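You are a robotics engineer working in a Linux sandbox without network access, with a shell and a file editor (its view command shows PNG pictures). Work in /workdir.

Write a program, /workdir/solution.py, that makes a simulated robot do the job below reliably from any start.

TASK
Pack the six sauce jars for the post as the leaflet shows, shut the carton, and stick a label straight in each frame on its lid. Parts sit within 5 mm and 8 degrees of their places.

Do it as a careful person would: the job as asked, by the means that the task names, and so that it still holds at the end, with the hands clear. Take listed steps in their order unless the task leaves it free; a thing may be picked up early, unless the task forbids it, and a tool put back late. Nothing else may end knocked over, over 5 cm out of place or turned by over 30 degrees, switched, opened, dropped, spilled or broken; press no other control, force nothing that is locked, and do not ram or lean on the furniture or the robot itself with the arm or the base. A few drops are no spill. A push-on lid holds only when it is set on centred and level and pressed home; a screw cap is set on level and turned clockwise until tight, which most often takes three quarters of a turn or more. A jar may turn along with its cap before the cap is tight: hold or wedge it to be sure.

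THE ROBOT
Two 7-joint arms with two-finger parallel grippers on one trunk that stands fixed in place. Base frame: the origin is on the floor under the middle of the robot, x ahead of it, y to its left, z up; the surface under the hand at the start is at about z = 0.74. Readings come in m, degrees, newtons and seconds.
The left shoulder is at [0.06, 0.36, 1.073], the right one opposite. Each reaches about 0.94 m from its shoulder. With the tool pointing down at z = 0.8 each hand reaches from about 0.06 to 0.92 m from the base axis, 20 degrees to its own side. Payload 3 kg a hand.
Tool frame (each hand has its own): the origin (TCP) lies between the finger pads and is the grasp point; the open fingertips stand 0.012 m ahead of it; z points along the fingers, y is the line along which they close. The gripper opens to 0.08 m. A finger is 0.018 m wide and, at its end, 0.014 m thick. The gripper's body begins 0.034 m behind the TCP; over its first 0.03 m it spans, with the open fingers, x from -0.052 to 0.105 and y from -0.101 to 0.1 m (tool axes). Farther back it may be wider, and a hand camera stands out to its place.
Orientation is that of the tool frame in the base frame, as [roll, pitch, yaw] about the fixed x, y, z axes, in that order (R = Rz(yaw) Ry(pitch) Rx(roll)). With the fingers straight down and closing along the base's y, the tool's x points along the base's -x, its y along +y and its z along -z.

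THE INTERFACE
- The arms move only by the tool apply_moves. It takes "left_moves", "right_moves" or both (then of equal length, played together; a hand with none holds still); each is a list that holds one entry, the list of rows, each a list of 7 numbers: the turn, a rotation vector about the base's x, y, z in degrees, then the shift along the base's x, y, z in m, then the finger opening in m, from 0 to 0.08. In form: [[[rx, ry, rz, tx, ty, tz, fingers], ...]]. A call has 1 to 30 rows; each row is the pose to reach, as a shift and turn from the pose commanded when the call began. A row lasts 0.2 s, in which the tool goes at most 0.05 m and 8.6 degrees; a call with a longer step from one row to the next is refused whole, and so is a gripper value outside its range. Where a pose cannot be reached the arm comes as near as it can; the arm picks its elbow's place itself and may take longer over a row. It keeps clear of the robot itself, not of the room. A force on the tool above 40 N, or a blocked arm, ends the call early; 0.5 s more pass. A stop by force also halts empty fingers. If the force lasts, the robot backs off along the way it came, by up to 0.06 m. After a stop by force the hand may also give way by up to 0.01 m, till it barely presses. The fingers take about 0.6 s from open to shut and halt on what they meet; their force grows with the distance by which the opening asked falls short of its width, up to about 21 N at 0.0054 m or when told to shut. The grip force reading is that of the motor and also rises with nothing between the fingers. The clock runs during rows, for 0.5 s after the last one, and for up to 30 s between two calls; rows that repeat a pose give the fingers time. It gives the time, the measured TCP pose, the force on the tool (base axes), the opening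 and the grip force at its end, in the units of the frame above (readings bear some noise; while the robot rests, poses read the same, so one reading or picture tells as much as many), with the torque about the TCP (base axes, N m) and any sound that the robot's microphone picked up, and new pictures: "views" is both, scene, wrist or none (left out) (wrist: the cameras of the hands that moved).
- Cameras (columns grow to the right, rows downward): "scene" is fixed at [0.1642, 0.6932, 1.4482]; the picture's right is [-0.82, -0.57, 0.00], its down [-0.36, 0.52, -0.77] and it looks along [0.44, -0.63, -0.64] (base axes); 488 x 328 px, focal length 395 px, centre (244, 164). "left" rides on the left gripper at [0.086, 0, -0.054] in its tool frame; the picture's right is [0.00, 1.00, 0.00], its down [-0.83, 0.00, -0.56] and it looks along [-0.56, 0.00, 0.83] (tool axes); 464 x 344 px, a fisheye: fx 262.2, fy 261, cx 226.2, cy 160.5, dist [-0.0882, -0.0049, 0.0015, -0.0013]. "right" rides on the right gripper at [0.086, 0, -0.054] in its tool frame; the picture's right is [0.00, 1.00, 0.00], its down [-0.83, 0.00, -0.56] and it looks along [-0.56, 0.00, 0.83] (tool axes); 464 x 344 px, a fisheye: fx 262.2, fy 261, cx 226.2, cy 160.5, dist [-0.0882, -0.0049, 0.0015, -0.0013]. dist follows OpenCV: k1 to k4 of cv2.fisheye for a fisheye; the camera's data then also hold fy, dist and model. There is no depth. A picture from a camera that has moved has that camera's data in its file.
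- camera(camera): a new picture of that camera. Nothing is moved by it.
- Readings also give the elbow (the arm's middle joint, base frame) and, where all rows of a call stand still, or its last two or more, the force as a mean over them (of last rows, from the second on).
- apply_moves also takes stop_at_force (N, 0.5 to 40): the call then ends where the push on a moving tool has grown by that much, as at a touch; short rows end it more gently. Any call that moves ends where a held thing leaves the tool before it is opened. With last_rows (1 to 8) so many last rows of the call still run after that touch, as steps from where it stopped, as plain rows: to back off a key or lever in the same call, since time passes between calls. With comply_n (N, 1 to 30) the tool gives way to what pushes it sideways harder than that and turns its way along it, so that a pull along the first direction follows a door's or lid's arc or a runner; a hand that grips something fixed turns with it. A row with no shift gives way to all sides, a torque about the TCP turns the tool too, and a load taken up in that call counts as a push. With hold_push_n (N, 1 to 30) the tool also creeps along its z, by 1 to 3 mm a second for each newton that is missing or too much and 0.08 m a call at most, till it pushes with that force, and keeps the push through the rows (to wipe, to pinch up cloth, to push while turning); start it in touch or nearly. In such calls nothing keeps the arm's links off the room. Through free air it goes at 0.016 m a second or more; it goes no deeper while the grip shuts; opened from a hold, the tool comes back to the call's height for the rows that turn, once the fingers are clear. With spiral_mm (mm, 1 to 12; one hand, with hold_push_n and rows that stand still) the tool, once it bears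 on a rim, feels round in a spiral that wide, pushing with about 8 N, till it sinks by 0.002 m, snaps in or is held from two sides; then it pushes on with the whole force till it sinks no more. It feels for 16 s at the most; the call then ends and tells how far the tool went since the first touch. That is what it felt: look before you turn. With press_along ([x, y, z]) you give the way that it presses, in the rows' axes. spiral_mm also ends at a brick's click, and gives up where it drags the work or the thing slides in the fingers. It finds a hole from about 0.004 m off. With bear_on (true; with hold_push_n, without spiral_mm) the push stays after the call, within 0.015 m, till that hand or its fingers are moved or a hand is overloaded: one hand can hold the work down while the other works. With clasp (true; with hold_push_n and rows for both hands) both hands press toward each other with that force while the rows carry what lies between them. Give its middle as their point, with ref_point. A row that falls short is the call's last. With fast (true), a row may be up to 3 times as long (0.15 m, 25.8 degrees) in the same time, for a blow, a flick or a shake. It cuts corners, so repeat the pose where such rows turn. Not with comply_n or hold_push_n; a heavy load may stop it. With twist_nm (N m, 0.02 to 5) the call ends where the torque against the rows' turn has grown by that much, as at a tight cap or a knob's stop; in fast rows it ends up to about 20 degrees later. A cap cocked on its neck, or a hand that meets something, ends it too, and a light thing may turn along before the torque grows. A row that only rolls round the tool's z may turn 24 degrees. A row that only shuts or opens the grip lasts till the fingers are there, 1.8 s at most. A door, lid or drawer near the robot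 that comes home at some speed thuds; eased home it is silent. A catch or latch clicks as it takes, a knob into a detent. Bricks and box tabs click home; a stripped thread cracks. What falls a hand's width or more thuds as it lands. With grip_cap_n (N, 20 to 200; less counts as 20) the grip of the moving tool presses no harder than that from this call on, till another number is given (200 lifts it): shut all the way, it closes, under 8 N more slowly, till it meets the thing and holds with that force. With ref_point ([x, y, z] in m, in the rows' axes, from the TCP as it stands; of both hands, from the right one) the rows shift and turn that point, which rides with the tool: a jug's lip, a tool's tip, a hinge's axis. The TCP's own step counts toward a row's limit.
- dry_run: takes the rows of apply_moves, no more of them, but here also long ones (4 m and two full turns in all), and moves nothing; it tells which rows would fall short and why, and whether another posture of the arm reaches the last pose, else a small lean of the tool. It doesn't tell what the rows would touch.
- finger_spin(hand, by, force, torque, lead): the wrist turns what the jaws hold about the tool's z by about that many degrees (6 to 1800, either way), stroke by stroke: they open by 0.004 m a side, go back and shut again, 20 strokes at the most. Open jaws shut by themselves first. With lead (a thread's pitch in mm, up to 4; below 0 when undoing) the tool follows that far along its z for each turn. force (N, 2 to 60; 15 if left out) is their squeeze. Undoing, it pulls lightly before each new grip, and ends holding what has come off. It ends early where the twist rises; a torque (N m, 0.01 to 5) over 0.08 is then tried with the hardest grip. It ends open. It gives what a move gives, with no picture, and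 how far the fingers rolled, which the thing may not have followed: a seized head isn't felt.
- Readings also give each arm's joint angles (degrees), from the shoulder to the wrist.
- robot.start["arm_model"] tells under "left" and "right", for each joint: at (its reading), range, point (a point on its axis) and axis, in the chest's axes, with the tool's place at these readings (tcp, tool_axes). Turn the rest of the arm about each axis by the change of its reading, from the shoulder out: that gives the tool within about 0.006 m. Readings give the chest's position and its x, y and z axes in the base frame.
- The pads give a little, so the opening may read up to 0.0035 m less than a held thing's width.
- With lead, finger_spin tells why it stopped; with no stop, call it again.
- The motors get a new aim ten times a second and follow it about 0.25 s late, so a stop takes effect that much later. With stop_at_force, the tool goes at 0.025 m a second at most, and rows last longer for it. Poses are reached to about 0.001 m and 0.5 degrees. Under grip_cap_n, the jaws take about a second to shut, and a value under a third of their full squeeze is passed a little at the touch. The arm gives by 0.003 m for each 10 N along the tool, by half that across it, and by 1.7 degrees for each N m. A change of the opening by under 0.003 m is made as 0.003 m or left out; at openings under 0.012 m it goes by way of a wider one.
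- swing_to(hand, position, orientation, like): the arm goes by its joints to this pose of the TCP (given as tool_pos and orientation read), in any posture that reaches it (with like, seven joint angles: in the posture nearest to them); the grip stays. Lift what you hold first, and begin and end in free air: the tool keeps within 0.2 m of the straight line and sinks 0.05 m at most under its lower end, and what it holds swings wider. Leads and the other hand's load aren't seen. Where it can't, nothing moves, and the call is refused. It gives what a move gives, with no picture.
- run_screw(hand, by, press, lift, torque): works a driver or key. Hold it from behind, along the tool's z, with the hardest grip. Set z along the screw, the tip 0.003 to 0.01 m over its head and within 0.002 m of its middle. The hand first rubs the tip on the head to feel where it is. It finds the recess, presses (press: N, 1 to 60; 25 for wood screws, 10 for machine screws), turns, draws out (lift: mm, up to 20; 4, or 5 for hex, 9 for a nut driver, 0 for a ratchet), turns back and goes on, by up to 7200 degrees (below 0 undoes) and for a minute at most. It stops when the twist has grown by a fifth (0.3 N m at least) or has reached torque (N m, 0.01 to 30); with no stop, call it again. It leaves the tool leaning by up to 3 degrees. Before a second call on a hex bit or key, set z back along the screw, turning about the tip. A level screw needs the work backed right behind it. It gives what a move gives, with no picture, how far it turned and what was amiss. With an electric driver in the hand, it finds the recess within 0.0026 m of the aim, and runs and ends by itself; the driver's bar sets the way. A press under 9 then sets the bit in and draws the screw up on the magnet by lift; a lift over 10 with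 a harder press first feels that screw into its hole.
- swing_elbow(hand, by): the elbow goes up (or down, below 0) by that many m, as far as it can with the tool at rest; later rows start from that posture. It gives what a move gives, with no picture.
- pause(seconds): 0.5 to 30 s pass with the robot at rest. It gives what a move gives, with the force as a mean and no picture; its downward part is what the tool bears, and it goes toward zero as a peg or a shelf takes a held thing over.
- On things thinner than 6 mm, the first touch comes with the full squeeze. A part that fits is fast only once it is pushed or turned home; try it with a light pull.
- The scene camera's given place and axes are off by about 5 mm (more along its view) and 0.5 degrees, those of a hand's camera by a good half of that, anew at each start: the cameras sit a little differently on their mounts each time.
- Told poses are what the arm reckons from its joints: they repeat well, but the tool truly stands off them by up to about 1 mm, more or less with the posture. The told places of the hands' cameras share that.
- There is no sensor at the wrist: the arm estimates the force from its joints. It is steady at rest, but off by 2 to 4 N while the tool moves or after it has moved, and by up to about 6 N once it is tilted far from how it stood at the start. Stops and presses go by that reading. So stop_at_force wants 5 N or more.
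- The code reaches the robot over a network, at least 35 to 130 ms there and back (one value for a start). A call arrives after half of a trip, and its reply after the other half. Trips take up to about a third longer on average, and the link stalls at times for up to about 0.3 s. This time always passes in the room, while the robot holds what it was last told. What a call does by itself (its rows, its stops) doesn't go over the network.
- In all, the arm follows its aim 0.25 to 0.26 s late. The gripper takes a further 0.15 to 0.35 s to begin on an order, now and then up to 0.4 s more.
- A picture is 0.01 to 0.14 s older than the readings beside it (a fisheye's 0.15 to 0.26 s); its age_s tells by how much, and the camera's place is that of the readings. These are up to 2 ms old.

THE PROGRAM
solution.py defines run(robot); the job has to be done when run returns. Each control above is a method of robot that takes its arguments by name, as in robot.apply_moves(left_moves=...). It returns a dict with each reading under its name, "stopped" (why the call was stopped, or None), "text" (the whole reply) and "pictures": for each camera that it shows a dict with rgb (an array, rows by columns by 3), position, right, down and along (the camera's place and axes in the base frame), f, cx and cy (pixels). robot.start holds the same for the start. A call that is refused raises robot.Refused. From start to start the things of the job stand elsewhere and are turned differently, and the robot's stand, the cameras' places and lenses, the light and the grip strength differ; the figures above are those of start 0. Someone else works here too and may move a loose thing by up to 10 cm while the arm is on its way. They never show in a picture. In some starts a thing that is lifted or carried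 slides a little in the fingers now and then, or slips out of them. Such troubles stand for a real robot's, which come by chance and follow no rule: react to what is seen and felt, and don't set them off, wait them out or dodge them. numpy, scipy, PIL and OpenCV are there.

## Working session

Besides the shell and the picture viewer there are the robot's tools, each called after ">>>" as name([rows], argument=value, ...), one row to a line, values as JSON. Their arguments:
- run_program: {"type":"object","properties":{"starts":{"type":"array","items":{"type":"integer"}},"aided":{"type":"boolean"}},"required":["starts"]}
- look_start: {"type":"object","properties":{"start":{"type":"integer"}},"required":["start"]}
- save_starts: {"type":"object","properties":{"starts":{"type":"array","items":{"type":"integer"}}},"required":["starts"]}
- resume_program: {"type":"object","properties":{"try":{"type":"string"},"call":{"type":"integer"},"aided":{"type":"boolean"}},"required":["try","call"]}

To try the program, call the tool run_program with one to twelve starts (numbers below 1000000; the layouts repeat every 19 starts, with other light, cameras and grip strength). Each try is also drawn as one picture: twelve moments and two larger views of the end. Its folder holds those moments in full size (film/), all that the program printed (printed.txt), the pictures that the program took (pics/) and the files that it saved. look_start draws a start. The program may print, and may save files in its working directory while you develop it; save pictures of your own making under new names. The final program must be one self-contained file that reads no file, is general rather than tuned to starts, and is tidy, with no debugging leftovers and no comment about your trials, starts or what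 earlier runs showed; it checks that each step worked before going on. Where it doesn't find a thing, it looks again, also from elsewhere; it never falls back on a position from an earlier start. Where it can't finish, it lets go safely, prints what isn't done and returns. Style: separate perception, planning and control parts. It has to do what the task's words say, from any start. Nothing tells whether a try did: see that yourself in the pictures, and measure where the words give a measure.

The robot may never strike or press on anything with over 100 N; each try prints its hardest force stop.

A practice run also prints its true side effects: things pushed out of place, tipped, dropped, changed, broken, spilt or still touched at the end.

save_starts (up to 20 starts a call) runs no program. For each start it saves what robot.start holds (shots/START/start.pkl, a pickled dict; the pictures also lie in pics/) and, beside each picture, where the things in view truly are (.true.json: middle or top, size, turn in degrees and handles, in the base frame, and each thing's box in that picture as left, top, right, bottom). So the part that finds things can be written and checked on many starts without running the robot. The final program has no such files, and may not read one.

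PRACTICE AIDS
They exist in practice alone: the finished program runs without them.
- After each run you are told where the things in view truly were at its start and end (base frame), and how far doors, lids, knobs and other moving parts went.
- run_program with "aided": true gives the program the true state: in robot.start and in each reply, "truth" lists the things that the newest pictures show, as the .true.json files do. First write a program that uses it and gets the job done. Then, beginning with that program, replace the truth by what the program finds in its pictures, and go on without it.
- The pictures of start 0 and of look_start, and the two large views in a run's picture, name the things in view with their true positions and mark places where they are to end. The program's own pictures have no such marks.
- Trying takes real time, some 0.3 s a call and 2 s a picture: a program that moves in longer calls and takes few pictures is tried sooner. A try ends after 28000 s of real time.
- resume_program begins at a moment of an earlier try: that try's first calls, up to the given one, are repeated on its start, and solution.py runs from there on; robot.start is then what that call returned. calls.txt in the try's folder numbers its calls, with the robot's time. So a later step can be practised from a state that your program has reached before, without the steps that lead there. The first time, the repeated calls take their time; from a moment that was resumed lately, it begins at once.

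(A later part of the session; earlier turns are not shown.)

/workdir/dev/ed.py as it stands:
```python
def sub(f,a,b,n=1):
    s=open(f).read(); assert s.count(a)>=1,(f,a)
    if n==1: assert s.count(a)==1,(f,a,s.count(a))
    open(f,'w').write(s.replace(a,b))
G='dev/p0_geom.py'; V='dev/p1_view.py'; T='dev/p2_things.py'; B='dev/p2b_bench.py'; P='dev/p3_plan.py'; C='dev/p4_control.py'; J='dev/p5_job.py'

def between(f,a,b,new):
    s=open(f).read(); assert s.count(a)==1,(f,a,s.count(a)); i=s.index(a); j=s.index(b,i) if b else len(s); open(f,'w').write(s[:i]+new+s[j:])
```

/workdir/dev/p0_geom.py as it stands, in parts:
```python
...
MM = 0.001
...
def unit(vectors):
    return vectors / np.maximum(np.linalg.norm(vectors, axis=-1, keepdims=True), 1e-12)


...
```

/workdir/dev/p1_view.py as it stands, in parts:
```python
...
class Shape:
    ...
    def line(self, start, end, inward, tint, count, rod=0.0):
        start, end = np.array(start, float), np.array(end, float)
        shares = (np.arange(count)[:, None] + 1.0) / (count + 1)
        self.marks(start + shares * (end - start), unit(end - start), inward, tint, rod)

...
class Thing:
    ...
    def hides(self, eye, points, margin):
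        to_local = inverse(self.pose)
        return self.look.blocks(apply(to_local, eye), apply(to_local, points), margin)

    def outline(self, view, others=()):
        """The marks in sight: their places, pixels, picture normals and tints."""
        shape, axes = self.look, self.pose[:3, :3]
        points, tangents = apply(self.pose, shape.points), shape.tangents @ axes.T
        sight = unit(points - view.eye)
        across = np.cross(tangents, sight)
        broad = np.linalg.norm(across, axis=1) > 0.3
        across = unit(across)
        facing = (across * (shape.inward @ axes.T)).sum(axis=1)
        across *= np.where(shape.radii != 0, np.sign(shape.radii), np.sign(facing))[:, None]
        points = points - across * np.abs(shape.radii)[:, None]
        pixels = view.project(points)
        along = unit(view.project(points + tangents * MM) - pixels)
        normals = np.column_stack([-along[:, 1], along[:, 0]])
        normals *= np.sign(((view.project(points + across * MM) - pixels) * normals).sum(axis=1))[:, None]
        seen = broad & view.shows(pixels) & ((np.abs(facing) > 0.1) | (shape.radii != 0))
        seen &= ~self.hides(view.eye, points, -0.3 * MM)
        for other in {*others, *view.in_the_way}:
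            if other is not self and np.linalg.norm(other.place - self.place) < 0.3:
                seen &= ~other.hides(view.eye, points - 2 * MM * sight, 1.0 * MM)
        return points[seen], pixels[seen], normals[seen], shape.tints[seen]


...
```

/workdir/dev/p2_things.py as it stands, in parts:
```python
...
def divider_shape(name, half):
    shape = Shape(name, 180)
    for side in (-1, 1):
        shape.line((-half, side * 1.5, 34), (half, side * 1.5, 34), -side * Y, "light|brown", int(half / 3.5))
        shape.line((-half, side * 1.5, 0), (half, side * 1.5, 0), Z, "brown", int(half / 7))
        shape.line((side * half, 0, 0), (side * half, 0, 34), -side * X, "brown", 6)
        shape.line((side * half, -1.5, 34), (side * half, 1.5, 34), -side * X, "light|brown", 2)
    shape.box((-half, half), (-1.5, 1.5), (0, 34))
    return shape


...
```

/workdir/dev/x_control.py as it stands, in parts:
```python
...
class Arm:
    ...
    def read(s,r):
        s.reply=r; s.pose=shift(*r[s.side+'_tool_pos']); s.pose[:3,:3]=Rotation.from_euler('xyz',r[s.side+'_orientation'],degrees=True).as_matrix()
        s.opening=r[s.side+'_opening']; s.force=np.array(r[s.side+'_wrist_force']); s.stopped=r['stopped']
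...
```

View /workdir/tmp/a.png

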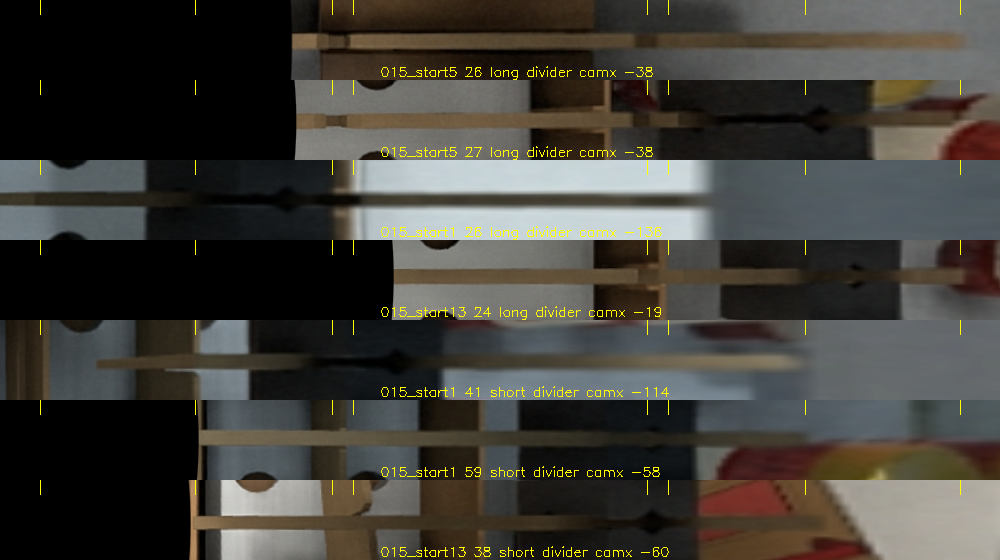

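```bash
cd /workdir; python3 - <<'EOF'
exec(open('dev/ed.py').read())
sub(V,"""        seen &= ~self.hides(view.eye, points, -0.3 * MM)
""","""        seen &= ~self.hides(view.eye, points, -0.3 * MM)
        beside = points - 0.4 * MM * across       # brown edges do not show against the thing's own brown
        seen &= (shape.tints != "brown") | ~self.hides(view.eye, 2 * beside - view.eye, 0)
""")
sub(T,"""        shape.line((side * half, 0, 0), (side * half, 0, 34), -side * X, "brown", 6)
        shape.line((side * half, -1.5, 34), (side * half, 1.5, 34), -side * X, "light|brown", 2)
""","""        for face in (-1.5, 1.5):
            shape.line((side * half, face, 0), (side * half, face, 34), unit(-side * X - face / 1.5 * Y), "brown", 10)
        for z, inward in ((0, Z), (34, -Z)):
            shape.line((side * half, -1.5, z), (side * half, 1.5, z), unit(inward - side * X), "brown", 3)
""")
EOF
python3 dev/t10.py 015_start1 015_start5 015_start13 2>&1 | cut -c5- | grep divider; sed -n 1,40p dev/t8.py | cut -c1-170
```

```text
start1 26 long divider True 0.81/54 c0.92 slide [ 1.3  0.  -1.5] [-0.1 -1.3  0. ] err [-1.8 -0.1  1.2] tilt 1.5 vs 1 0.1s
start1 28 long divider True 0.85/54 c0.94 slide [ 1.5 -0.1 -1.2] [-0.  -1.2  0.2] err [-1.4 -0.1  1.4] tilt 1.4 vs 1 0.1s
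start1 30 long divider True 0.67/54 c0.96 slide [ 0.8 -0.  -0.4] [-0.1 -0.9  0.1] err [-1.3  0.2  0.9] tilt 0.9 vs 1 1.5s
start1 32 long divider True 0.79/53 c0.89 slide [-0.6 -0.1 -0.2] [-0.1 -0.4  0.2] err [-0.1 -0.1 -0. ] tilt 1.4 vs 1 1.6s
start1 41 short divider True 0.78/73 c0.96 slide [-0.9  0.3  0.2] [ 0.1  1.4 -0.1] err [ 0.1  0.6 -1.4] tilt 1.4 vs 1 1.6s
start1 43 short divider True 0.74/73 c0.96 slide [-0.4  0.1  0.8] [ 0.1  1.  -0.1] err [-0.1  0.4 -1.7] tilt 1.0 vs 1 1.6s
start1 45 short divider True 0.74/73 c0.94 slide [ 0.2 -0.   0.4] [ 0.1  0.5 -0.1] err [ 0.2  0.1 -1.5] tilt 0.5 vs 2 1.9s
start1 47 short divider True 0.78/72 c0.92 slide [0.4 0.  0.2] [ 0.2  0.4 -0.1] err [-0.  -0.4 -1. ] tilt 0.6 vs 2 1.7s
start1 59 short divider True 0.80/40 c0.95 slide [-1.5 -0.2  0.4] [ 0.1 -0.4  0.2] err [ 0.8 -0.3  0.4] tilt 0.4 vs 0 1.7s
start1 61 short divider True 0.85/40 c0.94 slide [-1.3 -0.1  0.6] [ 0.  -0.4  0.2] err [ 1.  -0.2  0.3] tilt 0.4 vs 0 0.1s
start1 63 short divider True 0.78/40 c0.94 slide [0.3 0.  0.6] [-0.  -0.3  0.2] err [-0.8  0.4  0.4] tilt 0.3 vs 0 1.6s
start1 65 short divider True 0.88/41 c0.93 slide [-0.6 -0.1  0. ] [ 0.  -0.5  0.2] err [-0.   0.1  0.7] tilt 1.6 vs 1 0.1s
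start5 27 long divider True 0.85/47 c0.91 slide [-1.2  0.   0.3] [-0.  -0.3 -0.2] err [ 0.9 -0.2 -0.2] tilt 0.5 vs 0 0.1s
start5 29 long divider True 0.83/47 c0.91 slide [-1.5 -0.2  0.7] [ 0.  -0.5 -0.2] err [ 1.4  0.4 -0.1] tilt 0.4 vs 0 0.1s
start5 31 long divider True 0.85/46 c0.90 slide [-2.5 -0.1  0.5] [ 0.  -0.1 -0.2] err [ 2.1 -0.2 -0.1] tilt 4.3 vs 5 0.0s
start5 33 long divider True 0.77/48 c0.92 slide [-1.5 -0.1  0.3] [ 0.  -0.5 -0.2] err [1.1 0.5 0.2] tilt 4.0 vs 3 1.3s
start13 24 long divider True 0.87/39 c0.89 slide [ 0.3 -0.4  0. ] [ 0.1 -0.6 -0. ] err [-0.2  0.7  0.5] tilt 0.6 vs 0 0.0s
start13 26 long divider True 0.85/39 c0.89 slide [-0.  -0.3 -0.2] [ 0.1 -0.3 -0. ] err [-0.2  0.7  0.6] tilt 0.4 vs 0 0.0s
start13 28 long divider True 0.92/38 c0.91 slide [ 0.3 -0.3 -0.8] [ 0.1 -0.9  0. ] err [0.4 0.5 0.9] tilt 5.7 vs 7 0.0s
start13 30 long divider True 0.91/33 c0.90 slide [ 0.4 -0.3 -0.5] [ 0.1 -0.8 -0. ] err [-0.3  0.5  1.1] tilt 5.2 vs 6 0.0s
start13 38 short divider True 0.67/69 c0.91 slide [ 1.   0.3 -2. ] [-0.1 -2.4  0. ] err [ 1.   0.  -0.8] tilt 2.4 vs 4 1.5s
start13 40 short divider True 0.67/67 c0.89 slide [ 1.6  0.2 -2.6] [-0.1 -4.3  0. ] err [ 1.2 -0.1 -0.2] tilt 4.3 vs 4 1.5s
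start13 42 short divider True 0.84/70 c0.91 slide [ 0.8 -0.1 -2.4] [ 0. -4.  0.] err [ 1.   0.3 -0.8] tilt 0.1 vs 0 0.1s
start13 44 short divider True 0.78/67 c0.90 slide [ 1.1  0.  -2.5] [-0.  -3.5 -0. ] err [ 0.7  0.4 -0.4] tilt 1.1 vs 0 1.7s
exec(open('dev/sv.py').read())
W={**pickle.load(open('tmp/world0.pkl','rb')),**pickle.load(open('tmp/world10.pkl','rb'))}
SH={s.name:s for s in (CARTON,PAD,RACK,SLEEVE,JAR,LID,FEEDER,LEAFLET,LONG,SHORT,FRAGILE,ADDRESS)}
COL={'carton':(40,90,150),'lid':(60,140,200),'foam pad':(255,255,255),'net sleeve':(200,120,255),'sauce jar':(0,220,255),'leaflet':(110,110,110),'fragile label':(0,0,255)
ims=[];strips=[]
for s in range(19):
    im=np.zeros((320,380,3),np.uint8)
    for k,ps in W[s].items():
        for p in ps:
            for q in apply(p,SH[k].tops): cv2.circle(im,(int((0.62-q[1])/0.0031),int((1.14-q[0])/0.0031)),1,COL.get(k,(80,200,120)),-1)
    cv2.putText(im,str(s),(5,16),0,0.55,(0,255,255),2); cv2.rectangle(im,(0,0),(379,319),(90,90,90)); ims.append(im)
    V=survey(s); L=W[s]['lid'][0]; L=L if abs(wrap(yaw_of(L)+90))<90 else L@turn(Z,180)
    def orth(v,T,xr,yr,res):
        g=np.stack([*np.meshgrid(np.arange(*xr,res)*MM,np.arange(yr[1],yr[0],-res)*MM)],-1); g=np.dstack([g,0*g[...,0]])
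        px=v.project(apply(T,g)).astype(np.float32); o=cv2.remap(v.rgb,px,None,cv2.INTER_CUBIC); return np.clip(o*220/np.percentile(o,98),0,255).astype(np.uint8)[...,::-1
    a=orth(V[2],L@shift(0,-.069,0)@turn(X,90),(-100,100),(0,70),1.0)
    P=W[s]['leaflet'][0]@turn(X,60); v=max(V,key=lambda v:v.shows(v.project(apply(P,np.c_[area((50,150),(15,85))*MM,np.zeros(len(area((50,150),(15,85))))]))).mean()-np.li
    b=orth(v,P,(35,165),(5,96),1.3)
    strips.append(np.hstack([a[:70],b[:70]]))
    print(s,'feeder',desc(W[s]['fragile label'][0]),'lid',desc(L))
sheet(ims+strips,'tmp/a.png',1900)
```

```bash
cd /workdir; ls; ls dev; wc -l dev/p*.py dev/tail.py; cat dev/build.sh
```

```text
dev
pics
runs
shots
solution.py
start0
tmp
base.py
build.sh
d0.py
e1.py
e2.py
e3.py
e4.py
e5.py
e6.py
e7.py
e8.py
ed.py
env.py
held.py
mont.py
p0_geom.py
p1_view.py
p2_things.py
p2b_bench.py
p3_plan.py
p4_control.py
p5_job.py
see.py
show.py
sv.py
t1.py
t10.py
t2.py
t3.py
t4.py
t5.py
t6.py
t7.py
t8.py
t9.py
tail.py
tools.py
tr.sh
x_control.py
   80 dev/p0_geom.py
  416 dev/p1_view.py
  152 dev/p2_things.py
  172 dev/p2b_bench.py
  347 dev/p3_plan.py
  106 dev/p4_control.py
  342 dev/p5_job.py
   92 dev/tail.py
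 1707 total
#!/bin/bash
cd /workdir
cat dev/p0_geom.py dev/p1_view.py dev/p2_things.py dev/p2b_bench.py dev/p3_plan.py dev/p4_control.py dev/p5_job.py > tmp/sol.py
for f in "$@"; do cat dev/$f.py >> tmp/sol.py; done
python3 -c "compile(open('tmp/sol.py').read(),'s','exec')" && cp tmp/sol.py solution.py && wc -l solution.py
```

```bash
cd /workdir; cat dev/p0_geom.py dev/p1_view.py
```

```text
import contextlib
import copy
import itertools
from dataclasses import dataclass

import cv2
import numpy as np
from scipy import ndimage
from scipy.spatial.transform import Rotation

# ---------------------------------------------------------------------------
# Geometry: poses are 4 x 4 matrices, lengths are in m, angles in degrees
# ---------------------------------------------------------------------------

MM = 0.001
X, Y, Z = np.eye(3)
DOWN = np.diag([-1.0, 1.0, -1.0, 1.0])      # fingers down, hand camera looking ahead


def shift(x=0.0, y=0.0, z=0.0):
    pose = np.eye(4)
    pose[:3, 3] = x, y, z
    return pose


def turn(axis, degrees):
    pose = np.eye(4)
    pose[:3, :3] = Rotation.from_rotvec(np.asarray(axis) * degrees, degrees=True).as_matrix()
    return pose


def upright(x, y, z, yaw=0.0):
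    return shift(x, y, z) @ turn(Z, yaw)


def raised(pose, height):
    return shift(z=height) @ pose


def inverse(pose):
    out = np.eye(4)
    out[:3, :3] = pose[:3, :3].T
    out[:3, 3] = -pose[:3, :3].T @ pose[:3, 3]
    return out


def apply(pose, points):
    return np.asarray(points) @ pose[:3, :3].T + pose[:3, 3]


def nudged(pose, twist):
    """The pose after a small shift and turn (radians), both in its own axes."""
    step = shift(*twist[:3])
    step[:3, :3] = Rotation.from_rotvec(twist[3:]).as_matrix()
    return pose @ step


def twist_of(pose):
    return np.r_[pose[:3, 3], Rotation.from_matrix(pose[:3, :3]).as_rotvec()]


def yaw_of(pose):
    return np.degrees(np.arctan2(pose[1, 0] - pose[0, 1], pose[0, 0] + pose[1, 1]))


def lean_of(pose):
    return np.degrees(np.arccos(np.clip(pose[2, 2], -1, 1)))


def wrap(degrees, period=360.0):
    return (degrees + period / 2) % period - period / 2


def unit(vectors):
    return vectors / np.maximum(np.linalg.norm(vectors, axis=-1, keepdims=True), 1e-12)


def flat_distance(a, b):
    return float(np.linalg.norm(a[:2, 3] - b[:2, 3]))

# ---------------------------------------------------------------------------
# Perception 1: pictures, and fitting models of known things to their edges
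# ---------------------------------------------------------------------------

def hand_blocks(opening, margin=0.0):
    """The gripper as boxes (middle, half size) in the tool frame."""
    blocks = [((0, 0, -70 * MM), (31 * MM, 104 * MM, 36 * MM))]
    for side in (-1, 1):
        y = opening / 2
        blocks.append(((0, side * (y + 7 * MM), 1 * MM), (9 * MM, 7.5 * MM, 11 * MM)))
        blocks.append(((0, side * (y + 12 * MM), -15 * MM), (10.5 * MM, 10 * MM, 7 * MM)))
        blocks.append(((0, side * (y + 16 * MM), -28 * MM), (10.5 * MM, 11 * MM, 7 * MM)))
    return [(np.array(middle), np.array(half) + margin) for middle, half in blocks]


def crosses_box(eye, points, middle, half):
    """Which of the sight lines from the eye to the points pass through a box."""
    way = points - eye
    way = np.where(np.abs(way) < 1e-9, 1e-9, way)
    low, high = (middle - half - eye) / way, (middle + half - eye) / way
    enter, leave = np.minimum(low, high).max(axis=-1), np.maximum(low, high).min(axis=-1)
    return (enter < leave) & (enter < 1) & (leave > 0)


def crosses_drum(eye, points, radius, bottom, top):
    """Which of the sight lines pass through a cylinder round the z axis."""
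    way = points - eye
    a = np.maximum((way[..., :2] ** 2).sum(axis=-1), 1e-12)
    b = way[..., :2] @ eye[:2]
    root = np.sqrt(np.maximum(b * b - a * (eye[:2] @ eye[:2] - radius ** 2), 0))
    rise = np.where(np.abs(way[..., 2]) < 1e-9, 1e-9, way[..., 2])
    low, high = (bottom - eye[2]) / rise, (top - eye[2]) / rise
    enter = np.maximum((-b - root) / a, np.minimum(low, high))
    leave = np.minimum((-b + root) / a, np.maximum(low, high))
    return (enter < leave) & (enter < 1) & (leave > 0)


class Correction:
    """How far a hand camera truly sits from its told place, and how far it may."""

    def __init__(self, freedom):
        self.pose, self.freedom = np.eye(4), freedom


class View:
    """One picture of a hand camera, balanced so that the bench is grey."""

    LENS_RADIUS = 252
    TINTS = {"light": (0.30, 0.45, 0.25), "brown": (1, 0, -1), "gold": (0.3, 0.9, -1.2),
             "red": (1, -1, 0), "pink": (1.3, -1.4, 0.1), "mauve": (0.9, -1.95, 1.05),
             "dark": (-0.30, -0.45, -0.25)}
    HUES = {"brown": ((0.30, -0.35), (0.10, 0.14)), "gold": ((0.21, -0.85), (0.14, 0.35)),
            "red": ((1.10, -0.15), (0.60, 0.30)), "pink": ((0.27, 0.05), (0.14, 0.09)),
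            "white": ((0.02, -0.02), (0.15, 0.15))}     # middle and width of log(r/g), log(b/g)

    def __init__(self, picture, tool, opening, mount):
        axes = np.column_stack([picture["right"], picture["down"], picture["along"]])
        self.told = shift(*picture["position"])
        self.told[:3, :3] = Rotation.from_matrix(axes).as_matrix()
        self.tool, self.opening = tool, opening
        self.mount, self.stance = mount, Correction(ARM_SPREAD)     # for all its pictures, and for this one
        self.in_the_way = []                                        # the other hand, if it is in the picture
        self.focal = np.array([picture["f"], picture.get("fy", picture["f"])])
        self.centre = np.array([picture["cx"], picture["cy"]]) - 0.5
        self.bend = np.r_[1.0, picture.get("dist", np.zeros(4))]
        raw = picture["rgb"].astype(np.float32)
        self.size = raw.shape[1::-1]
        self.grid = np.stack(np.meshgrid(*map(np.arange, self.size)), axis=-1).astype(float)
        self.open = self._open_pixels()
        self.rgb = raw / self._bench_colour(raw)
        self.layers = {}

    @property
    def pose(self):
        return self.told @ self.mount.pose @ self.stance.pose

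    @property
    def eye(self):
        return self.pose[:3, 3]

    def _open_pixels(self):
        """Pixels inside the lens circle that do not show the hand itself."""
        coarse = self.grid[::2, ::2]
        to_tool = inverse(self.tool)
        eye, far = apply(to_tool, self.eye), apply(to_tool, self.eye + self.rays(coarse))
        free = np.linalg.norm(coarse - self.centre, axis=-1) < self.LENS_RADIUS
        for middle, half in hand_blocks(self.opening, 2.5 * MM):
            free &= ~crosses_box(eye, far, middle, half)
        free[[0, -1], :] = free[:, [0, -1]] = False
        return cv2.resize(free.astype(np.uint8), self.size, interpolation=cv2.INTER_NEAREST) > 0

    def _bench_colour(self, raw):
        """The bench is the bluest of the large, fairly bright areas."""
        pixels = cv2.blur(raw, (5, 5))[self.open][::7] + 1
        pixels = pixels[pixels.sum(axis=1) > 0.7 * np.median(pixels.sum(axis=1))]
        warmth = pixels[:, 0] / pixels[:, 2]
        low, high = np.percentile(warmth, [4, 22])
        return np.median(pixels[(warmth >= low) & (warmth <= high)], axis=0).astype(np.float32)

    def layer(self, tint):
        if tint not in self.layers:
            self.layers[tint] = self.rgb @ np.float32(self.TINTS[tint])
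        return self.layers[tint]

    def likeness(self, hue):
        """How well each pixel matches a hue (0 to 1); white also has to be lighter than the bench."""
        if ("hue", hue) not in self.layers:
            logs = np.log(cv2.GaussianBlur(self.rgb, (0, 0), 0.8) + 0.03)
            middle, width = np.float32(self.HUES[hue])
            match = 1 / (1 + (((logs[..., ::2] - logs[..., 1:2] - middle) / width) ** 2).sum(axis=-1) ** 2)
            if hue == "white":
                match = np.clip(logs[..., 1] / 0.5, -0.5, match)
            self.layers["hue", hue] = match
        return self.layers["hue", hue]

    def project(self, points):
        local = apply(inverse(self.pose), points)
        across = np.maximum(np.hypot(local[..., 0], local[..., 1]), 1e-9)
        angle = np.minimum(np.arctan2(across, local[..., 2]), 1.5)
        radius = angle * np.polyval(self.bend[::-1], angle ** 2)
        return self.centre + self.focal * local[..., :2] * (radius / across)[..., None]

    def rays(self, pixels):
        flat = (np.asarray(pixels, float) - self.centre) / self.focal
        radius = np.maximum(np.linalg.norm(flat, axis=-1), 1e-9)
        angles = np.linspace(0, 1.5, 300)
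        angle = np.interp(radius, angles * np.polyval(self.bend[::-1], angles ** 2), angles)
        local = np.concatenate([flat * (np.sin(angle) / radius)[..., None], np.cos(angle)[..., None]], axis=-1)
        return local @ self.pose[:3, :3].T

    def onto_level(self, pixels, z):
        rays = self.rays(pixels)
        return self.eye + rays * ((z - self.eye[2]) / np.minimum(rays[..., 2:], -1e-3))

    def shows(self, pixels):
        column = np.clip(np.rint(pixels[..., 0]).astype(int), 0, self.size[0] - 1)
        row = np.clip(np.rint(pixels[..., 1]).astype(int), 0, self.size[1] - 1)
        return self.open[row, column]

    @staticmethod
    def sample(layer, pixels):
        return ndimage.map_coordinates(layer, [pixels[..., 1], pixels[..., 0]], order=1, mode="nearest")


def span(low, high, step):
    return np.linspace(low, high, 1 + int(np.ceil(abs(high - low) / step)))


def round_about(radius, count=24):
    angles = np.linspace(0, 2 * np.pi, count, endpoint=False)
    return radius * np.column_stack([np.cos(angles), np.sin(angles)])


def area(x_range, y_range, step=6.0):
    return np.array(list(itertools.product(span(*x_range, step), span(*y_range, step))))


def border(half_x, half_y, step=6.0):
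    points = area((-half_x, half_x), (-half_y, half_y), step)
    return points[(np.abs(points) > np.array([half_x, half_y]) - 0.01).any(axis=1)]


class Shape:
    """A model of a thing; its methods take mm, with the origin under the thing's middle.

    Marks lie along its edges. Each has a place, the edge's direction, a direction towards
    the side on which its tint is stronger, and the radius of the rod whose outline it is.
    Patches say where a hue is expected (or not, with a weight below zero).
    Boxes and drums block the sight; the points on their tops keep the hands away.
    """

    def __init__(self, name, period, soft_width=None):
        self.name, self.period = name, period       # it looks the same when turned by period
        self.soft_width = soft_width                # its free width between the fingers, if it gives
        self.points, self.tangents, self.inward, self.tops = np.zeros((4, 0, 3))
        self.radii, self.tints = np.zeros(0), np.zeros(0, dtype="U12")
        self.boxes, self.drums, self.patches = [], [], []

    def marks(self, points, tangents, inward, tint, rod=0.0):
        count = len(points)
        self.points = np.vstack([self.points, points * MM])
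        self.tangents = np.vstack([self.tangents, np.broadcast_to(tangents, (count, 3))])
        self.inward = np.vstack([self.inward, np.broadcast_to(inward, (count, 3))])
        self.radii = np.r_[self.radii, np.full(count, rod * MM)]
        self.tints = np.r_[self.tints, [tint] * count]

    def line(self, start, end, inward, tint, count, rod=0.0):
        start, end = np.array(start, float), np.array(end, float)
        shares = (np.arange(count)[:, None] + 1.0) / (count + 1)
        self.marks(start + shares * (end - start), unit(end - start), inward, tint, rod)

    def rectangle(self, half_x, half_y, z, tint, counts, sense=1, x=0.0, y=0.0):
        for side in (-1, 1):
            self.line((x - half_x, y + side * half_y, z), (x + half_x, y + side * half_y, z),
                      -sense * side * Y, tint, counts[0])
            self.line((x + side * half_x, y - half_y, z), (x + side * half_x, y + half_y, z),
                      -sense * side * X, tint, counts[1])

    def circle(self, radius, z, tint, count, sense=1, y=0.0, rod=0.0, inward=None):
        outward = np.column_stack([round_about(1.0, count), np.zeros(count)])
        self.marks(outward * radius + (0, y, z), np.cross(Z, outward),
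                   -sense * outward if inward is None else inward, tint, rod)

    def include(self, other, offset):
        """Take over the marks of another shape."""
        for index in range(len(other.points)):
            self.marks(other.points[[index]] / MM + offset, other.tangents[index], other.inward[index],
                       other.tints[index], other.radii[index] / MM)

    def patch(self, hue, weight, z, *points):
        self.patches.append((hue, weight, z * MM, np.vstack(points) * MM))

    def top(self, points, z):
        self.tops = np.vstack([self.tops, np.column_stack([points, np.broadcast_to(z, len(points))]) * MM])

    def box(self, x_range, y_range, z_range):
        low, high = np.array([x_range, y_range, z_range], float).T * MM
        self.boxes.append(((low + high) / 2, np.abs(high - low) / 2))
        self.top(area(x_range, y_range), z_range[1])

    def drum(self, radius, bottom, top):
        self.drums.append((radius * MM, bottom * MM, top * MM))

    def squeezed(self, opening):
        """Its look in a grip along y: narrower if it is soft, and in the hand's shadow."""
        factor = min(opening / (self.soft_width * MM), 1.0) if self.soft_width else 1.0
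        look, scale = copy.copy(self), np.array([1, factor, 1])
        look.points, look.tangents = self.points * scale, unit(self.tangents * scale)
        look.boxes = [(middle * scale, half * scale) for middle, half in self.boxes]
        look.drums = [(radius * factor, bottom, top) for radius, bottom, top in self.drums]
        look.tints = np.where(self.tints == "light", "light|dark", self.tints)
        return look

    def blocks(self, eye, points, margin):
        hidden = np.zeros(points.shape[:-1], bool)
        for middle, half in self.boxes:
            hidden |= crosses_box(eye, points, middle, np.maximum(half + margin, 1e-5))
        for radius, bottom, top in self.drums:
            hidden |= crosses_drum(eye, points, radius + margin, bottom - margin, top + margin)
        return hidden


class Thing:
    """A shape at a pose, with how well the pictures bore that pose out (0 to 1)."""

    def __init__(self, shape, pose):
        self.shape, self.look, self.pose = shape, shape, pose
        self.support, self.marks_seen = 0.0, 0

    @property
    def place(self):
        return self.pose[:3, 3]

    def hides(self, eye, points, margin):
        to_local = inverse(self.pose)
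        return self.look.blocks(apply(to_local, eye), apply(to_local, points), margin)

    def outline(self, view, others=()):
        """The marks in sight: their places, pixels, picture normals and tints."""
        shape, axes = self.look, self.pose[:3, :3]
        points, tangents = apply(self.pose, shape.points), shape.tangents @ axes.T
        sight = unit(points - view.eye)
        across = np.cross(tangents, sight)
        broad = np.linalg.norm(across, axis=1) > 0.3
        across = unit(across)
        facing = (across * (shape.inward @ axes.T)).sum(axis=1)
        across *= np.where(shape.radii != 0, np.sign(shape.radii), np.sign(facing))[:, None]
        points = points - across * np.abs(shape.radii)[:, None]
        pixels = view.project(points)
        along = unit(view.project(points + tangents * MM) - pixels)
        normals = np.column_stack([-along[:, 1], along[:, 0]])
        normals *= np.sign(((view.project(points + across * MM) - pixels) * normals).sum(axis=1))[:, None]
        seen = broad & view.shows(pixels) & ((np.abs(facing) > 0.1) | (shape.radii != 0))
        seen &= ~self.hides(view.eye, points, -0.3 * MM)
        beside = points - 0.4 * MM * across       # brown edges do not show against the thing's own brown
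        seen &= (shape.tints != "brown") | ~self.hides(view.eye, 2 * beside - view.eye, 0)
        for other in {*others, *view.in_the_way}:
            if other is not self and np.linalg.norm(other.place - self.place) < 0.3:
                seen &= ~other.hides(view.eye, points - 2 * MM * sight, 1.0 * MM)
        return points[seen], pixels[seen], normals[seen], shape.tints[seen]


def edge_profiles(view, pixels, normals, tints, reach):
    """How strongly each mark's edge shows at offsets along its normal."""
    offsets = np.arange(-reach - 1.0, reach + 1.01, 0.5)
    along = np.column_stack([normals[:, 1], -normals[:, 0]])
    spots = (pixels[:, None, None] + offsets[:, None, None] * normals[:, None, None]
             + np.array([-1.0, 0.0, 1.0])[:, None] * along[:, None, None])
    light = view.sample(view.layer("light"), spots).mean(axis=2)
    strength = np.zeros((len(pixels), len(offsets) - 2))
    for tint in np.unique(tints):
        rows = tints == tint
        for name in tint.split("|"):
            if name == "line":
                profile = light[rows]
                padded = np.pad(profile, ((0, 0), (3, 3)), mode="edge")
                value = (np.minimum(padded[:, :-6], padded[:, 6:]) - profile)[:, 1:-1] * 2
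            else:
                profile = view.sample(view.layer(name), spots[rows]).mean(axis=2)
                value = profile[:, 2:] - profile[:, :-2]
            strength[rows] = np.maximum(strength[rows], value)
    return offsets[1:-1], strength / (light.mean(axis=1, keepdims=True) + 0.3)


def find_edges(view, pixels, normals, tints, reach):
    """For each mark: the offset in pixels to its edge, and a weight from 0 to 1."""
    offsets, strength = edge_profiles(view, pixels, normals, tints, reach)
    left, middle, right = strength[:, :-2], strength[:, 1:-1], strength[:, 2:]
    peaks = np.where((middle >= left) & (middle > right), middle, 0)
    best = np.argmax(np.sqrt(peaks) * np.exp(-0.5 * (offsets[1:-1] / reach) ** 2), axis=1)
    rows = np.arange(len(pixels))
    a, b, c = left[rows, best], middle[rows, best], right[rows, best]
    offset = offsets[1:-1][best] + 0.5 * np.clip((c - a) / np.maximum(2 * (2 * b - a - c), 1e-6), -0.5, 0.5)
    return offset, np.clip((peaks[rows, best] - 0.015) / 0.045, 0, 1)


def edge_equations(thing, view, others, reach):
    """Offsets of the edges, weights, and their rates with the thing's and the camera's twist."""
    points, pixels, normals, tints = thing.outline(view, others)
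    if len(points) == 0:
        return np.zeros(0), np.zeros(0), np.zeros((0, 6)), np.zeros((0, 6))
    offset, weight = find_edges(view, pixels, normals, tints, reach)
    rate = np.column_stack([((view.project(points + axis * 1e-4) - pixels) * normals).sum(axis=1) / 1e-4
                            for axis in (X, Y, Z)])

    def by_twist(pose):
        return np.hstack([rate @ pose[:3, :3], np.cross(points - pose[:3, 3], rate) @ pose[:3, :3]])

    return offset, weight, by_twist(thing.pose), -by_twist(view.pose)


def spread(x, y, z, roll, pitch, yaw):
    """How far a pose may stray, in mm and degrees about its own axes."""
    return np.maximum(np.r_[np.array([x, y, z]) * MM, np.radians([roll, pitch, yaw])], 1e-6)


ON_BENCH = spread(30, 30, 0, 0, 0, 20)
MOUNT_SPREAD = spread(3, 3, 3, 0.3, 0.3, 0.3)
ARM_SPREAD = spread(0.3, 0.3, 0.3, 0.04, 0.04, 0.04)
OTHER_ARM_SPREAD = spread(1.5, 1.5, 1.5, 0.2, 0.2, 0.2)
EDGE_NOISE = 1.0        # pixels; generous, since neighbouring marks err alike


def fit(things, views, freedom=ON_BENCH, others=(), reaches=(6, 4, 3, 2, 1.5, 1.5), mounts=()):
    """Move the things (and the given camera mounts) until their edges match the pictures."""
    corrections = [*mounts, *(view.stance for view in views)]
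    bodies = [*things, *corrections]
    homes = [thing.pose for thing in things] + [np.eye(4)] * len(corrections)
    spreads = np.array(np.broadcast_to(freedom, (len(things), 6)))
    spreads[[thing.shape.period == 0 for thing in things], 5] = 1e-6
    spreads = np.concatenate([spreads.ravel(), *(correction.freedom for correction in corrections)])
    for reach in reaches:
        strayed = np.concatenate([twist_of(inverse(home) @ body.pose) for home, body in zip(homes, bodies)])
        matrix, pull = np.diag(spreads ** -2.0), -strayed / spreads ** 2
        agreed, seen = np.zeros((2, len(things)))
        for view, (index, thing) in itertools.product(views, enumerate(things)):
            offset, weight, by_thing, by_camera = edge_equations(thing, view, [*things, *others], reach)
            agreed[index] += ((weight > 0.2) & (np.abs(offset) < 1.0)).sum()
            seen[index] += len(offset)
            rows = np.zeros((len(offset), len(bodies), 6))
            rows[:, index] = by_thing
            rows[:, [body in (view.mount, view.stance) for body in bodies]] = by_camera[:, None]
            rows = rows.reshape(len(offset), len(spreads))
            weight = weight / (1 + (offset / (0.45 * reach)) ** 2) / EDGE_NOISE ** 2
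            matrix += rows.T @ (rows * weight[:, None])
            pull += rows.T @ (offset * weight)
        for body, step in zip(bodies, np.linalg.solve(matrix, pull).reshape(-1, 6)):
            body.pose = nudged(body.pose, step)
    for thing, good, count in zip(things, agreed, seen):
        thing.support, thing.marks_seen = good / max(count, 1), int(count)


class Survey:
    """Searches a part of the bench for things, by where their hues lie in all the given views."""

    CELL = 3 * MM
    UNSEEN = 0.2        # likeness given to cells that no view shows

    def __init__(self, views, low, high):
        self.views, self.low, self.maps = views, np.array(low, float), {}
        self.grid = np.stack(np.meshgrid(*(np.arange(a, b, self.CELL) for a, b in zip(low, high)),
                                         indexing="ij"), axis=-1)

    def level(self, hue, z):
        """The mean likeness to a hue at a height; near views count most."""
        if (hue, round(z, 4)) not in self.maps:
            points = np.dstack([self.grid, np.full(self.grid.shape[:2], z)])
            weights = np.full(self.grid.shape[:2], 0.1)
            total = weights * self.UNSEEN
            for view in self.views:
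                pixels = view.project(points).astype(np.float32)
                weight = view.shows(pixels) / ((points - view.eye) ** 2).sum(axis=-1)
                total += weight * cv2.remap(view.likeness(hue), pixels, None, cv2.INTER_LINEAR)
                weights += weight
            self.maps[hue, round(z, 4)] = np.float32(total / weights)
        return self.maps[hue, round(z, 4)]

    def scores(self, shape, z, yaw):
        total = 0.0
        for hue, weight, height, points in shape.patches:
            cells = np.rint(points @ turn(Z, yaw)[:2, :2].T / self.CELL).astype(int)
            half = np.abs(cells).max()
            kernel = np.zeros((2 * half + 1, 2 * half + 1), np.float32)
            np.add.at(kernel, tuple((cells + half).T), weight / len(cells))
            total = total + cv2.filter2D(self.level(hue, z + height), -1, kernel, borderType=cv2.BORDER_REPLICATE)
        return total

    def candidates(self, shape, z, count, yaws=None):
        """The likeliest poses, best first, each with its score."""
        yaws = np.arange(0.0, max(shape.period, 1.0), 5.0) if yaws is None else yaws
        stack = np.array([self.scores(shape, z, yaw) for yaw in yaws])
        best = stack.max(axis=0)
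        peaks = np.argwhere(best == ndimage.maximum_filter(best, size=13))
        peaks = sorted(map(tuple, peaks), key=lambda cell: -best[cell])[:count]
        return [(best[cell], upright(*self.grid[cell], z, yaws[np.argmax(stack[(slice(None), *cell)])]))
                for cell in peaks]
```

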